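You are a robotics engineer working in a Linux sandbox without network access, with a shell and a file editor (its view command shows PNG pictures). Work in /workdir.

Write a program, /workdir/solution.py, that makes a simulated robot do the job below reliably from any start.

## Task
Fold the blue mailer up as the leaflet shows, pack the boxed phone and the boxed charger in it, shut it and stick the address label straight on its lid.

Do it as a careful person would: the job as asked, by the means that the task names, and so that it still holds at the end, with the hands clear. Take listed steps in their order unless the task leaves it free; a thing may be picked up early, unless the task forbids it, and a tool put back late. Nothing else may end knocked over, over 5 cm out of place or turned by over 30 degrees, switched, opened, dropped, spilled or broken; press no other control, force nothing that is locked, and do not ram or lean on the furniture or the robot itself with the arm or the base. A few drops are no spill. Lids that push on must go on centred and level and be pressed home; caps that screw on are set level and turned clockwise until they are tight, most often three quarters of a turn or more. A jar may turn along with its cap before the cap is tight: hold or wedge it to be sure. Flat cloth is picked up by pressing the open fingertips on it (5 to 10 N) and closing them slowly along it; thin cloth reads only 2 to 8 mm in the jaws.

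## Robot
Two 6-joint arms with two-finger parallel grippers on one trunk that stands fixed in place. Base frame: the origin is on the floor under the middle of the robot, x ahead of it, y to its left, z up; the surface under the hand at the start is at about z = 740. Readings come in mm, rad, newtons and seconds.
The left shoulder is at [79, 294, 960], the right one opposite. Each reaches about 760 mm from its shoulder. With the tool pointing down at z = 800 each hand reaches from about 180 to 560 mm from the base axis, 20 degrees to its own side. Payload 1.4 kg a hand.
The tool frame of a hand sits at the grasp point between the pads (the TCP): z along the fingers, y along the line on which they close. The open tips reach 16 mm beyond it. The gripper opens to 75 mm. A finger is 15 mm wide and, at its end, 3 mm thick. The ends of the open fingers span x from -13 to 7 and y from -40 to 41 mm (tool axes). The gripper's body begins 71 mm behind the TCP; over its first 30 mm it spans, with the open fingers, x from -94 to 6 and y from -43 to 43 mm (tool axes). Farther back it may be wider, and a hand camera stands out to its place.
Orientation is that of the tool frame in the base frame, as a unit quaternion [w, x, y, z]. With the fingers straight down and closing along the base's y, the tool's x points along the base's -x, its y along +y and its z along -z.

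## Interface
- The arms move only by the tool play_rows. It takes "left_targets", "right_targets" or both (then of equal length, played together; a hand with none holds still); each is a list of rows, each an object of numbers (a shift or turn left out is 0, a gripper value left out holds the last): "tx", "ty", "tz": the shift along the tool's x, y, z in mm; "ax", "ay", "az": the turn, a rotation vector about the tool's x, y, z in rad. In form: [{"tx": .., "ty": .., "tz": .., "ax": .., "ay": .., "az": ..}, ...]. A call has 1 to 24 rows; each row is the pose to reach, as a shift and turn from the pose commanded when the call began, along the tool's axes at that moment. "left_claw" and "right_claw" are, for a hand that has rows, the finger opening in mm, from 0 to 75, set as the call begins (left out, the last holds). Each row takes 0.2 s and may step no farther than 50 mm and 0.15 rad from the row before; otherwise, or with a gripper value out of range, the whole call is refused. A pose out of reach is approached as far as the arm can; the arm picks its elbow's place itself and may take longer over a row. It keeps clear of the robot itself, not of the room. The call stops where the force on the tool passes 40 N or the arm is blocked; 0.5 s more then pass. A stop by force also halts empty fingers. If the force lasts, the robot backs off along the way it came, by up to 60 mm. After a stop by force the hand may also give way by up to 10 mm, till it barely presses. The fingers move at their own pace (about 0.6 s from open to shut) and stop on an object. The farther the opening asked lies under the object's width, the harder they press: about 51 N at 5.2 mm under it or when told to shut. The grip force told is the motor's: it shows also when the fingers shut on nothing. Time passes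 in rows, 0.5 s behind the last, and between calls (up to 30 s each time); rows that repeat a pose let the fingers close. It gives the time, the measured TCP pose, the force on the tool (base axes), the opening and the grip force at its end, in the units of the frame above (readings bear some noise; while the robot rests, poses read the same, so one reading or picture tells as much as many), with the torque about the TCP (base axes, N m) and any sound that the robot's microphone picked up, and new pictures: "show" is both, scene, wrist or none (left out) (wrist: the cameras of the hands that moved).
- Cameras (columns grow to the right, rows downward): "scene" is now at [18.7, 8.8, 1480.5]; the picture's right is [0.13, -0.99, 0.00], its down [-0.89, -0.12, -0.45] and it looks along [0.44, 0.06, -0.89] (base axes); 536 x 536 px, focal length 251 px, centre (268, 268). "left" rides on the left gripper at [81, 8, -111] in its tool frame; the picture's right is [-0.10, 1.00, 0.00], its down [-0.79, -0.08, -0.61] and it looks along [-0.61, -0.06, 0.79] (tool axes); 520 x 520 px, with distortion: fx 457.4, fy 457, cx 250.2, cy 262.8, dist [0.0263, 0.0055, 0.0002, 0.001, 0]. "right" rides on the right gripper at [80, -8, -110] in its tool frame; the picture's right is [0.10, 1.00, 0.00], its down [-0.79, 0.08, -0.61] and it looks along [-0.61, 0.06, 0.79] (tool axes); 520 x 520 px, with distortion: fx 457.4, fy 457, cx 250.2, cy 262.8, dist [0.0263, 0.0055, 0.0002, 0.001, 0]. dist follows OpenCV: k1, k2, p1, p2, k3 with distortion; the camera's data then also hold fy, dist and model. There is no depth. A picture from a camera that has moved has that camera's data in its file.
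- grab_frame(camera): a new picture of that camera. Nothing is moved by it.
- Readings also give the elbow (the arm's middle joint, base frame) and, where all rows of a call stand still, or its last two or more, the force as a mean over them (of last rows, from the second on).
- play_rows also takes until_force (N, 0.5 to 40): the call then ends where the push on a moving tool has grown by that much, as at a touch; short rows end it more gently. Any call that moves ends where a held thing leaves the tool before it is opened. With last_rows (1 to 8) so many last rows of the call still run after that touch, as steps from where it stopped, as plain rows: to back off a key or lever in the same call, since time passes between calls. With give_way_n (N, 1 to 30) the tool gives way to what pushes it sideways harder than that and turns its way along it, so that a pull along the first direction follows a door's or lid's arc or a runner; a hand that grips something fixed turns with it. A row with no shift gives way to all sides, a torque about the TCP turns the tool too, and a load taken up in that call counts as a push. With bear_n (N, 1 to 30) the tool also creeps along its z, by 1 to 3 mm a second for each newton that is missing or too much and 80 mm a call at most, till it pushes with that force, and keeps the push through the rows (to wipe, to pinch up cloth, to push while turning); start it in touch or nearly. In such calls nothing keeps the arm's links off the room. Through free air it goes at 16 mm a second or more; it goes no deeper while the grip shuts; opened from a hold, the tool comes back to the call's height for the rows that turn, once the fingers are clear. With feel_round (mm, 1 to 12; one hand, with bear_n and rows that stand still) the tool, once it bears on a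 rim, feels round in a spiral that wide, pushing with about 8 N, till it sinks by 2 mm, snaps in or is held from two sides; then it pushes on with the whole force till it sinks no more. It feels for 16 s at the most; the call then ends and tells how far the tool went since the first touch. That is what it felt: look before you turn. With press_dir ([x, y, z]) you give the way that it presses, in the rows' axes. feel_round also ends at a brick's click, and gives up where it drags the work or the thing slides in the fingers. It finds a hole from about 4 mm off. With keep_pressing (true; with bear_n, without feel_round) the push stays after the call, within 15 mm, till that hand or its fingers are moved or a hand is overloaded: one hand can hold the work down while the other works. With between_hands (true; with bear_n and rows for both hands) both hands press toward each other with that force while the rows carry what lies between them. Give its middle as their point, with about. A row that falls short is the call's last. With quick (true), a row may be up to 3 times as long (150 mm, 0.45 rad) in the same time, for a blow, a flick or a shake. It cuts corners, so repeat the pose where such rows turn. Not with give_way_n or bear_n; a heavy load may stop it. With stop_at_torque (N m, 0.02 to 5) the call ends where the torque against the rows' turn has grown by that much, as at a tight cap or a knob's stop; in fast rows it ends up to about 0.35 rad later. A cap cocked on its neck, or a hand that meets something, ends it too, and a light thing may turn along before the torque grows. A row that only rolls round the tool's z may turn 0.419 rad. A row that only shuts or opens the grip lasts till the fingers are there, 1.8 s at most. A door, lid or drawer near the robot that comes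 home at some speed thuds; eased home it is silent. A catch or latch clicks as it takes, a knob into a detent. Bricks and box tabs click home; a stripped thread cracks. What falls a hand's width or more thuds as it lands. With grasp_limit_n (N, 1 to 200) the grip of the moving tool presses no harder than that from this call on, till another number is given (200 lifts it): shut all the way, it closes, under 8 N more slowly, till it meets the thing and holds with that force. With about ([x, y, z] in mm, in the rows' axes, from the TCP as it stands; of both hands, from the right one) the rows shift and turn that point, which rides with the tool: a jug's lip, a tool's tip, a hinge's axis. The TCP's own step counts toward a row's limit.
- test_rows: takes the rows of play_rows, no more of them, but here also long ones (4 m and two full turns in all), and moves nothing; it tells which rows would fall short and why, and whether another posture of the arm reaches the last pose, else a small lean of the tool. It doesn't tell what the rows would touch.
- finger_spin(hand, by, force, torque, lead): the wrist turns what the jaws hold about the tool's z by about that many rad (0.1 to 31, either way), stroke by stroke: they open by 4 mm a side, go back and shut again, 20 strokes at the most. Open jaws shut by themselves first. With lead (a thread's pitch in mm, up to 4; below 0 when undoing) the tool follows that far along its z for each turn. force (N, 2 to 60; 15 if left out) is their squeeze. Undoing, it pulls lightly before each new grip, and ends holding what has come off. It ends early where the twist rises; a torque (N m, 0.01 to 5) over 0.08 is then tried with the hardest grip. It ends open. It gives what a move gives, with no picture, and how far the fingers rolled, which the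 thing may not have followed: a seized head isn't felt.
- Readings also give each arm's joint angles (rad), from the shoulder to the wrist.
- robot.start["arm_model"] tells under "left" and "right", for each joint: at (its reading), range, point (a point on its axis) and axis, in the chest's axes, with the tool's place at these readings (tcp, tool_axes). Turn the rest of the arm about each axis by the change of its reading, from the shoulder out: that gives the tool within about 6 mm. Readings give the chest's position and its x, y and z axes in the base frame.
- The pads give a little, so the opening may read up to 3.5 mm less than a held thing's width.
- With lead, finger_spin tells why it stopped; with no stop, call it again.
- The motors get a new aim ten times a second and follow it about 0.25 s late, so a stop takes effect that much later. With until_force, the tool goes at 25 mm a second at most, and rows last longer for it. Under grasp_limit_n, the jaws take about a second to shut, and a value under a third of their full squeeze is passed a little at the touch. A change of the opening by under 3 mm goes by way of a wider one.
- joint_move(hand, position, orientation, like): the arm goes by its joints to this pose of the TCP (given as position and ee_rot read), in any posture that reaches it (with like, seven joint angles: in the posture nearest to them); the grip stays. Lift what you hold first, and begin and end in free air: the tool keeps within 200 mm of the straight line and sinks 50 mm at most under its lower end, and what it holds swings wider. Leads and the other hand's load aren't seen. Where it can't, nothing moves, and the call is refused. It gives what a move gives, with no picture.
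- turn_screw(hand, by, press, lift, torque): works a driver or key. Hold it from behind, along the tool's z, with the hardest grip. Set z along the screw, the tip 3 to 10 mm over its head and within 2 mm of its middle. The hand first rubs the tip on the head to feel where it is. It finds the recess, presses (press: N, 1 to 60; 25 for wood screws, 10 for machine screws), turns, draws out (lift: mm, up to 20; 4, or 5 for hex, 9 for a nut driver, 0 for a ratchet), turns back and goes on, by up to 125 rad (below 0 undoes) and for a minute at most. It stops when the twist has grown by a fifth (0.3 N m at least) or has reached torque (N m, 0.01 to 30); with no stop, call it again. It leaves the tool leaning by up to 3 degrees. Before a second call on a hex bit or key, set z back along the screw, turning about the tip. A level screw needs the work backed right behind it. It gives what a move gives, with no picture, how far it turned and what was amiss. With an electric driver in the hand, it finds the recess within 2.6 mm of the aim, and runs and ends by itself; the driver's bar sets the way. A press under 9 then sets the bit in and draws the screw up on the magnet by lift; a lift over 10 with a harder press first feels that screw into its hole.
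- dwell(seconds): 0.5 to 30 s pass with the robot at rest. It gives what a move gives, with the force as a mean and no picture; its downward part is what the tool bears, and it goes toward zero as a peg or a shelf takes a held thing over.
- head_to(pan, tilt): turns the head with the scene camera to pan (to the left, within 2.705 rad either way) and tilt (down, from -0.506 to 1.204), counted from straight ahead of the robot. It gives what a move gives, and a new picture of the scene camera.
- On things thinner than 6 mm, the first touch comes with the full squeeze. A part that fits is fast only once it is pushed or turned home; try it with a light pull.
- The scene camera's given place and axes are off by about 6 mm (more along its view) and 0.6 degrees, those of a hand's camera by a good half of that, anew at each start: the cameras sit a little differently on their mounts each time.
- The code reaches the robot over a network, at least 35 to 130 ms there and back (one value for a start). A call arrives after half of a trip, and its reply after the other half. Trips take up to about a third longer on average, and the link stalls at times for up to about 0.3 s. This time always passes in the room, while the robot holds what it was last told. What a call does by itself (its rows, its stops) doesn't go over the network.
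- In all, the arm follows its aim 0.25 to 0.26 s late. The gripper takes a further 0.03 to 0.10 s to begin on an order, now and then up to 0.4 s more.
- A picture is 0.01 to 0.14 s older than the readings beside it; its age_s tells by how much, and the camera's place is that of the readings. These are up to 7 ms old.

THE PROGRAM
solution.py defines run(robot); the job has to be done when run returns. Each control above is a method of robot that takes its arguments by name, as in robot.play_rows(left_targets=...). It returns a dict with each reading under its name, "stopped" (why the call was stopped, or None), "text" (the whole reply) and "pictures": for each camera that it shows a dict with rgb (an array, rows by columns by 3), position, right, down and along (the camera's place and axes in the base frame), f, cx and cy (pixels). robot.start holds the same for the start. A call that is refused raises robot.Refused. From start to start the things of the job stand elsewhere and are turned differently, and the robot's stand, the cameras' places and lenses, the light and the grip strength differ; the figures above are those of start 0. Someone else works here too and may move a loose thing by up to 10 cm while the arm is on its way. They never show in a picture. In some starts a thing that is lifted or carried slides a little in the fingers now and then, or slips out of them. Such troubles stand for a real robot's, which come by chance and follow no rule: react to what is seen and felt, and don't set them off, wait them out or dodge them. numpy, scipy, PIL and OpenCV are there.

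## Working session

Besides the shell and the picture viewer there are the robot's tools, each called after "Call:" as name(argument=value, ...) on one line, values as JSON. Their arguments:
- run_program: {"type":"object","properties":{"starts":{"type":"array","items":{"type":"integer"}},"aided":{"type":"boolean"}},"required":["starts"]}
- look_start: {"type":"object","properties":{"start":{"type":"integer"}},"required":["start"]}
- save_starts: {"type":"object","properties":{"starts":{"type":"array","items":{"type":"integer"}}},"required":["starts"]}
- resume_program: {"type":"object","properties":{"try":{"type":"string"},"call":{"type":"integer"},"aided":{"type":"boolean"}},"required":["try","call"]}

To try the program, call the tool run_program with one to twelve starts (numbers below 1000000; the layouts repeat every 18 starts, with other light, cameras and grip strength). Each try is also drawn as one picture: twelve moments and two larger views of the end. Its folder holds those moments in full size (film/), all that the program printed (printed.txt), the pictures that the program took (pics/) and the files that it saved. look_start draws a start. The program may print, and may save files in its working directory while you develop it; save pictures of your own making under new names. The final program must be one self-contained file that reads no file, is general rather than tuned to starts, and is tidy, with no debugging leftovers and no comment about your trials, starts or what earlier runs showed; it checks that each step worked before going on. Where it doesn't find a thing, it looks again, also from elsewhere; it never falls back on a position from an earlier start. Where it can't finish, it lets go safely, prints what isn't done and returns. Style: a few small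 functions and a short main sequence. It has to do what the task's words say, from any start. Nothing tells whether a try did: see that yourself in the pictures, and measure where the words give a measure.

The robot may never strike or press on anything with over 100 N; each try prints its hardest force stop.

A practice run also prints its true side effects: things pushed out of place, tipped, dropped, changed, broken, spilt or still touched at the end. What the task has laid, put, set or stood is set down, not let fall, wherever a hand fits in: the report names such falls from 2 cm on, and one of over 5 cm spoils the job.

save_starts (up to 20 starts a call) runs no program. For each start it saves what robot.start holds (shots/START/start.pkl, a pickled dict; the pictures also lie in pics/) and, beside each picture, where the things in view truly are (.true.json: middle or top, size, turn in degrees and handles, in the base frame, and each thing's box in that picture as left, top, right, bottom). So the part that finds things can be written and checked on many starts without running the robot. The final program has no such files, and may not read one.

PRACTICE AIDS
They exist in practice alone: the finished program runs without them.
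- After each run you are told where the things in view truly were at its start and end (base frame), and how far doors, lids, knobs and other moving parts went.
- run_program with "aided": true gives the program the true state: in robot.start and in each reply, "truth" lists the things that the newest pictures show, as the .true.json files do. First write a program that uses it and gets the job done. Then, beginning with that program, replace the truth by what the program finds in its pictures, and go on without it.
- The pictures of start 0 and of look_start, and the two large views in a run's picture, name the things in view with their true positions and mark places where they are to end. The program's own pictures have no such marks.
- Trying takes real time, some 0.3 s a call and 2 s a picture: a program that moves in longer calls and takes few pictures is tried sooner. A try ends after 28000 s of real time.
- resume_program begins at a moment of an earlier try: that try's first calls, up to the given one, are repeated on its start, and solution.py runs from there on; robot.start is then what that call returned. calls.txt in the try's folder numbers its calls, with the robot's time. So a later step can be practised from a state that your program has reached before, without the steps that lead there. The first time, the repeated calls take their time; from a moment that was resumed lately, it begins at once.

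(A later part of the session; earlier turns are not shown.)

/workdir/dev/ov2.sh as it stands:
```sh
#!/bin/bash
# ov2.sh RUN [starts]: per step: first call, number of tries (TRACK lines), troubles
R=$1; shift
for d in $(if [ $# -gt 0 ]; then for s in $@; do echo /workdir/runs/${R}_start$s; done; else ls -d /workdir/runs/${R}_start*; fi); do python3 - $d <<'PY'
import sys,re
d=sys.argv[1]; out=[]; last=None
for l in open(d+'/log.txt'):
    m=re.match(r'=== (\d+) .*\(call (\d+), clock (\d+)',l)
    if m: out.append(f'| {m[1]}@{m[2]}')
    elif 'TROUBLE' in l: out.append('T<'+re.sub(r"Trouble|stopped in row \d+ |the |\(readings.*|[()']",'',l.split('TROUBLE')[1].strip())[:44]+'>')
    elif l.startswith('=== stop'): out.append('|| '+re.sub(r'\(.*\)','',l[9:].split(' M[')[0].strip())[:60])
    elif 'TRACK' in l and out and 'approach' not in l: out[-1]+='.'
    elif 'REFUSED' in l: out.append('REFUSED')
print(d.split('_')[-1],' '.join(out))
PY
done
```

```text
truly, parts that move: blue mailer right front ear turns from 90 (shut) to 0 (open) degrees: -0 at the start, -0 to -0 on the way, 0 at the end; blue mailer back wall turns from 90 (shut) to 0 (open) degrees: -0 at the start, -0 to -0 on the way, -0 at the end; blue mailer right wall top turns from 90 (shut) to 0 (open) degrees: -0 at the start, -0 to -0 on the way, 0 at the end; blue mailer right inner wall turns from 90 (shut) to 0 (open) degrees: -0 at the start, -0 to -0 on the way, 0 at the end; blue mailer right outer wall turns from 90 (shut) to 0 (open) degrees: -0 at the start, -0 to -0 on the way, 0 at the end; blue mailer left back ear turns from 90 (shut) to 0 (open) degrees: 0 at the start, 0 to 0.1 on the way, 0 at the end; blue mailer left outer wall turns from 90 (shut) to 0 (open) degrees: -0 at the start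, -0 to -0 on the way, 0 at the end; blue mailer front wall turns from 90 (shut) to 0 (open) degrees: 0 at the start, 0 to 0 on the way, 0 at the end
start the front wall FAILED Trouble('the hands cannot get clear, or a thing is lost') 115 M[313 40 17.1]

start 70: the program ran to its end; ended at 824 s after 436 calls; force stops 1, the hardest at 40 N; side effects: none; picture: runs/096_start70/film.png
truly, at the start (base frame, mm): blue mailer middle [413.0, 56.0, 741.0], turned -54.0 degrees; boxed phone middle [326.0, -315.0, 749.0], turned -23.0 degrees; blue mailer inside top [416.0, 59.0, 743.0], turned -54.0 degrees; boxed charger middle [474.0, -217.0, 750.0], turned 163.0 degrees; address label middle [451.0, 334.0, 815.0], turned -66.0 degrees; blue mailer right front ear middle [413.0, -83.0, 741.0], turned to -0.0 degrees (shut 90.0, open 0.0); blue mailer left front ear middle [281.0, 99.0, 741.0], turned to -0.0 degrees (shut 90.0, open 0.0); blue mailer front wall middle [346.0, 8.0, 741.0], turned to 0.0 degrees (shut 90.0, open 0.0); blue mailer left outer wall middle [339.0, 157.0, 741.0], turned to -0.0 degrees (shut 90.0, open 0.0); blue mailer left wall top middle [319.0, 186.0, 741.0], turned to -0.0 degrees (shut 90.0, open 0.0); blue mailer left inner wall middle [299.0, 213.0, 741.0], turned to -0.0 degrees (shut 90.0, open 0.0); blue mailer left back ear middle [413.0, 195.0, 741.0], turned to 0.0 degrees (shut 90.0, open 0.0); blue mailer right outer wall middle [487.0, -45.0, 741.0], turned to -0.0 degrees (shut 90.0, open 0.0); blue mailer right wall top middle [507.0, -73.0, 741.0], turned to -0.0 degrees (shut 90.0, open 0.0); blue mailer right inner wall middle [527.0, -100.0, 741.0], turned to -0.0 degrees (shut 90.0, open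 0.0); blue mailer back wall middle [480.0, 105.0, 741.0], turned to -0.0 degrees (shut 90.0, open 0.0)
truly, at the end (base frame, mm): blue mailer middle [389.0, -18.0, 741.0], turned -92.0 degrees; boxed phone middle [312.0, -404.0, 749.0], turned -25.0 degrees; blue mailer inside top [393.0, -18.0, 743.0], turned -92.0 degrees; boxed charger middle [523.0, -284.0, 750.0], turned 163.0 degrees; address label middle [409.0, 265.0, 740.0], turned -29.0 degrees; blue mailer right lid wing middle [499.0, -128.0, 832.0], turned to -0.8 degrees (shut 90.0, open 0.0); blue mailer left lid wing middle [508.0, 82.0, 832.0], turned to 0.1 degrees (shut 90.0, open 0.0); blue mailer right back ear middle [448.0, -133.0, 769.0], turned to -0.9 degrees (shut 90.0, open 0.0); blue mailer left back ear middle [458.0, 92.0, 769.0], turned to -0.5 degrees (shut 90.0, open 0.0); blue mailer left inner wall middle [397.0, 176.0, 742.0], turned to -0.0 degrees (shut 90.0, open 0.0); blue mailer left wall top middle [396.0, 142.0, 742.0], turned to 0.0 degrees (shut 90.0, open 0.0); blue mailer right inner wall middle [380.0, -211.0, 742.0], turned to 0.1 degrees (shut 90.0, open 0.0); blue mailer right wall top middle [382.0, -177.0, 742.0], turned to -0.2 degrees (shut 90.0, open 0.0); blue mailer left outer wall middle [394.0, 107.0, 742.0], turned to 0.0 degrees (shut 90.0, open 0.0); blue mailer right outer wall middle [383.0, -142.0, 742.0], turned to 0.0 degrees (shut 90.0, open 0.0); blue mailer left front ear middle [313.0, 98.0, 749.0], turned to 0.2 degrees (shut 90.0, open 0.0)
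truly, parts that move: blue mailer right front ear turns from 90 (shut) to 0 (open) degrees: -0 at the start, -0 to 1.1 on the way, 1 at the end; blue mailer left front ear turns from 90 (shut) to 0 (open) degrees: -0 at the start, -0 to 0.2 on the way, 0.2 at the end; blue mailer front wall turns from 90 (shut) to 0 (open) degrees: 0 at the start, 0 to 50.4 on the way, 13.8 at the end; blue mailer left outer wall turns from 90 (shut) to 0 (open) degrees: -0 at the start, -0 to 0.7 on the way, 0 at the end; blue mailer left wall top turns from 90 (shut) to 0 (open) degrees: -0 at the start, -0.1 to 0.1 on the way, 0 at the end; blue mailer left inner wall turns from 90 (shut) to 0 (open) degrees: -0 at the start, -0.1 to 0.1 on the way, -0 at the end; blue mailer left back ear turns from 90 (shut) to 0 (open) degrees: 0 at the start, -13.2 to 0.1 on the way, -0.5 at the end; blue mailer right outer wall turns from 90 (shut) to 0 (open) degrees: -0 at the start, -0.9 to 1.9 on the way, 0 at the end
fold the back wall FAILED Trouble('it does not work') 436 M[389 -18 -2.0] F=14 B=65 Lid=-23
```

```bash
cd /workdir; bash dev/ov2.sh 096 | cut -c1-330; python3 dev/sides.py 096 | awk '{k=$1 substr($2,1,1); c[k]++; if (c[k]<=1) print}' | sed 's/S: .* R:/R:/' | cut -c1-260
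```

```text
start55 | 0@60......... | 1@143.. | 2@168. | 3@184 | 4@184. | 5@206.. | 6@234.. | 7@262. | 8@286.. | 9@318. | 10@386.. | 11@442. T<charger cannot be found>. T<charger cannot be found>. T<charger cannot be found>. T<charger cannot be found> T<hands cannot get clear, or a thing is lost> || pack the phone FAILED Trouble
start56 | 0@60................ | 1@208.. | 2@233. | 3@249. | 4@262. | 5@284....... | 6@367.. | 7@396. | 8@419.. | 9@447... | 10@615.. | 11@674. | 12@703. | 13@731.. | 14@751.. | 15@775.. | 16@798. | 17@835.. || END
start58 | 0@60.......... | 1@161.. | 2@186. | 3@202. | 4@217.... T<it does not work> || fold the front wall FAILED Trouble
start59 | 0@61............ | 1@170.. | 2@198. | 3@214. | 4@227. | 5@249.. | 6@285.. | 7@321. | 8@350.. | 9@383.... T<it does not work> || fold the left wall FAILED Trouble
start60 | 0@60....... | 1@116.. | 2@146. | 3@163. | 4@176. | 5@198.. | 6@226.. | 7@259. | 8@283.. | 9@311.... T<it does not work> || fold the left wall FAILED Trouble
start61 | 0@60.......... | 1@136.. | 2@161. | 3@177. | 4@190. | 5@212.. | 6@241.. | 7@270. | 8@294.. | 9@323.... T<it does not work> || fold the left wall FAILED Trouble
start63 | 0@60.......... | 1@162.. | 2@187. | 3@203. | 4@215. | 5@237....... | 6@319.. | 7@349. | 8@371.. | 9@400.... T<it does not work> || fold the left wall FAILED Trouble
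start64 | 0@61......... | 1@144.. | 2@173. | 3@189. | 4@203. | 5@225.. | 6@258.. | 7@287. | 8@311.. | 9@343.... T<it does not work> || fold the left wall FAILED Trouble
start66 | 0@61............ | 1@165.. | 2@190. | 3@206. | 4@219. | 5@241.. | 6@269.. | 7@297. | 8@321.. | 9@351. | 10@411.. | 11@467. | 12@496. | 13@525.. | 14@544.. | 15@568.. | 16@592. | 17@633..... || END
start67 | 0@59.......... | 1@162.. | 2@187. | 3@203. | 4@216. | 5@238.. | 6@266.. | 7@295. | 8@319.. | 9@347. | 10@415.. | 11@475. | 12@504. | 13@532.. | 14@552.. | 15@576.. | 16@599.. | 17@678..... || END
start69 | 0@60...... T<an arm could not reach> T<an arm could not reach> REFUSED T<it found no way there; nothing moved> REFUSED T<it found no way there; nothing moved> T<hands cannot get clear, or a thing is lost> REFUSED T<it found no way there; nothing moved> || start the front wall FAILED Trouble
start70 | 0@63................. | 1@245.. | 2@278............. T<it does not work> || fold the back wall FAILED Trouble
55 l@330 R: 0/0/18 0/0/17 54/3/23 54/2/22 91/10/31 B: 92/14/36 92/22/39 92/29/39 92/32/39 92/44/39 91/71/37 88/83/52 F: 88/83/66 89/82/80 Z: 89/80/84 90/69/111 CLICK
55 r@404 R: 0/0/10 0/0/9 50/3/25 51/3/24 90/7/29 B: 92/14/41 92/26/44 92/36/44 92/43/44 92/59/41 86/79/44 88/82/56 F: 88/86/64 89/86/75 Z: 89/86/79 90/70/110 CLICK
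56 l@459 R: 0/0/22 0/0/23 52/3/27 51/3/25 90/7/31 B: 93/12/40 93/20/47 93/28/47 93/39/47 92/52/46 86/68/45 85/68/53 86/64/65 87/62/77 F: 88/70/81 89/71/90 Z: 89/71/94 90/67/113
56 r@629 R: 0/0/15 0/0/13 51/3/21 50/4/23 90/6/21 B: 92/13/30 92/19/34 92/27/34 92/44/33 92/69/31 91/86/34 91/87/40 90/88/59 F: 89/87/69 89/86/76 Z: 89/86/79 90/67/113 CLICK
59 l@394 R: 0/0/15 53/3/22 52/3/22 90/5/24 B: 91/14/36 91/22/42 91/30/42 91/36/42 90/50/42 86/71/41 87/69/57 88/66/78 F: 88/70/77 89/69/90 Z: 89/68/94 90/67/112
60 l@322 R: 0/0/14 53/3/23 54/3/22 90/6/25 B: 92/11/35 93/17/42 93/26/43 92/35/43 91/51/43 90/65/45 90/69/64 F: 88/70/79 89/68/92 Z: 89/66/97 90/62/117
61 l@335 R: 0/0/13 53/3/22 91/8/27 B: 93/13/35 93/22/39 93/34/39 93/42/39 92/60/38 92/65/41 91/70/45 91/72/53 91/72/57 90/71/70 F: 88/68/83 89/67/94 Z: 89/65/99 90/62/118
63 l@412 R: 0/0/14 54/3/21 54/3/20 91/9/26 B: 93/14/33 93/26/36 93/36/36 93/45/36 92/57/36 92/70/34 86/74/40 86/70/53 87/66/72 F: 88/72/77 89/71/90 Z: 89/70/94 90/68/112
64 l@354 R: 0/0/16 53/3/20 90/5/20 B: 93/11/28 93/20/35 93/32/35 93/48/34 93/60/34 93/66/40 92/69/42 92/71/46 92/69/59 91/67/73 F: 88/64/87 89/62/98 Z: 89/60/103 90/58/121
66 l@363 R: 0/0/17 0/0/19 54/3/21 90/7/26 B: 92/14/36 92/26/39 92/38/39 92/51/39 91/70/37 90/76/40 90/79/45 89/81/51 89/83/56 F: 88/82/65 89/82/79 Z: 89/81/83 90/69/111 CLICK
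66 r@424 R: 0/0/16 52/5/20 52/4/20 90/8/22 B: 92/16/32 92/31/34 92/46/34 92/62/32 87/85/32 88/88/50 F: 88/87/62 89/87/73 Z: 89/86/78 90/68/112 CLICK
67 l@359 R: 0/0/18 0/0/19 52/3/22 53/3/22 90/7/28 B: 92/14/37 92/27/40 92/41/40 91/59/38 91/69/40 90/73/43 90/77/46 90/79/52 89/81/58 F: 88/81/68 89/80/80 Z: 89/79/86 90/68/112 CLICK
67 r@428 R: 0/0/17 0/0/16 52/3/22 90/7/25 B: 92/14/34 92/26/38 92/36/38 92/44/38 92/52/38 90/73/36 86/78/48 89/84/79 F: 89/82/73 89/83/77 Z: 89/83/81 90/68/112 CLICK
```

```bash
cd /workdir; ls; wc -l src/*
```

```text
dev
pics
runs
shots
solution.py
src
start0
v
      0 src/__pycache__
    323 src/p1_arm.py
    236 src/p2_world.py
    430 src/p3_see.py
    442 src/p4_fold.py
    208 src/p5_pack.py
    159 src/p6_main.py
   1798 total
```

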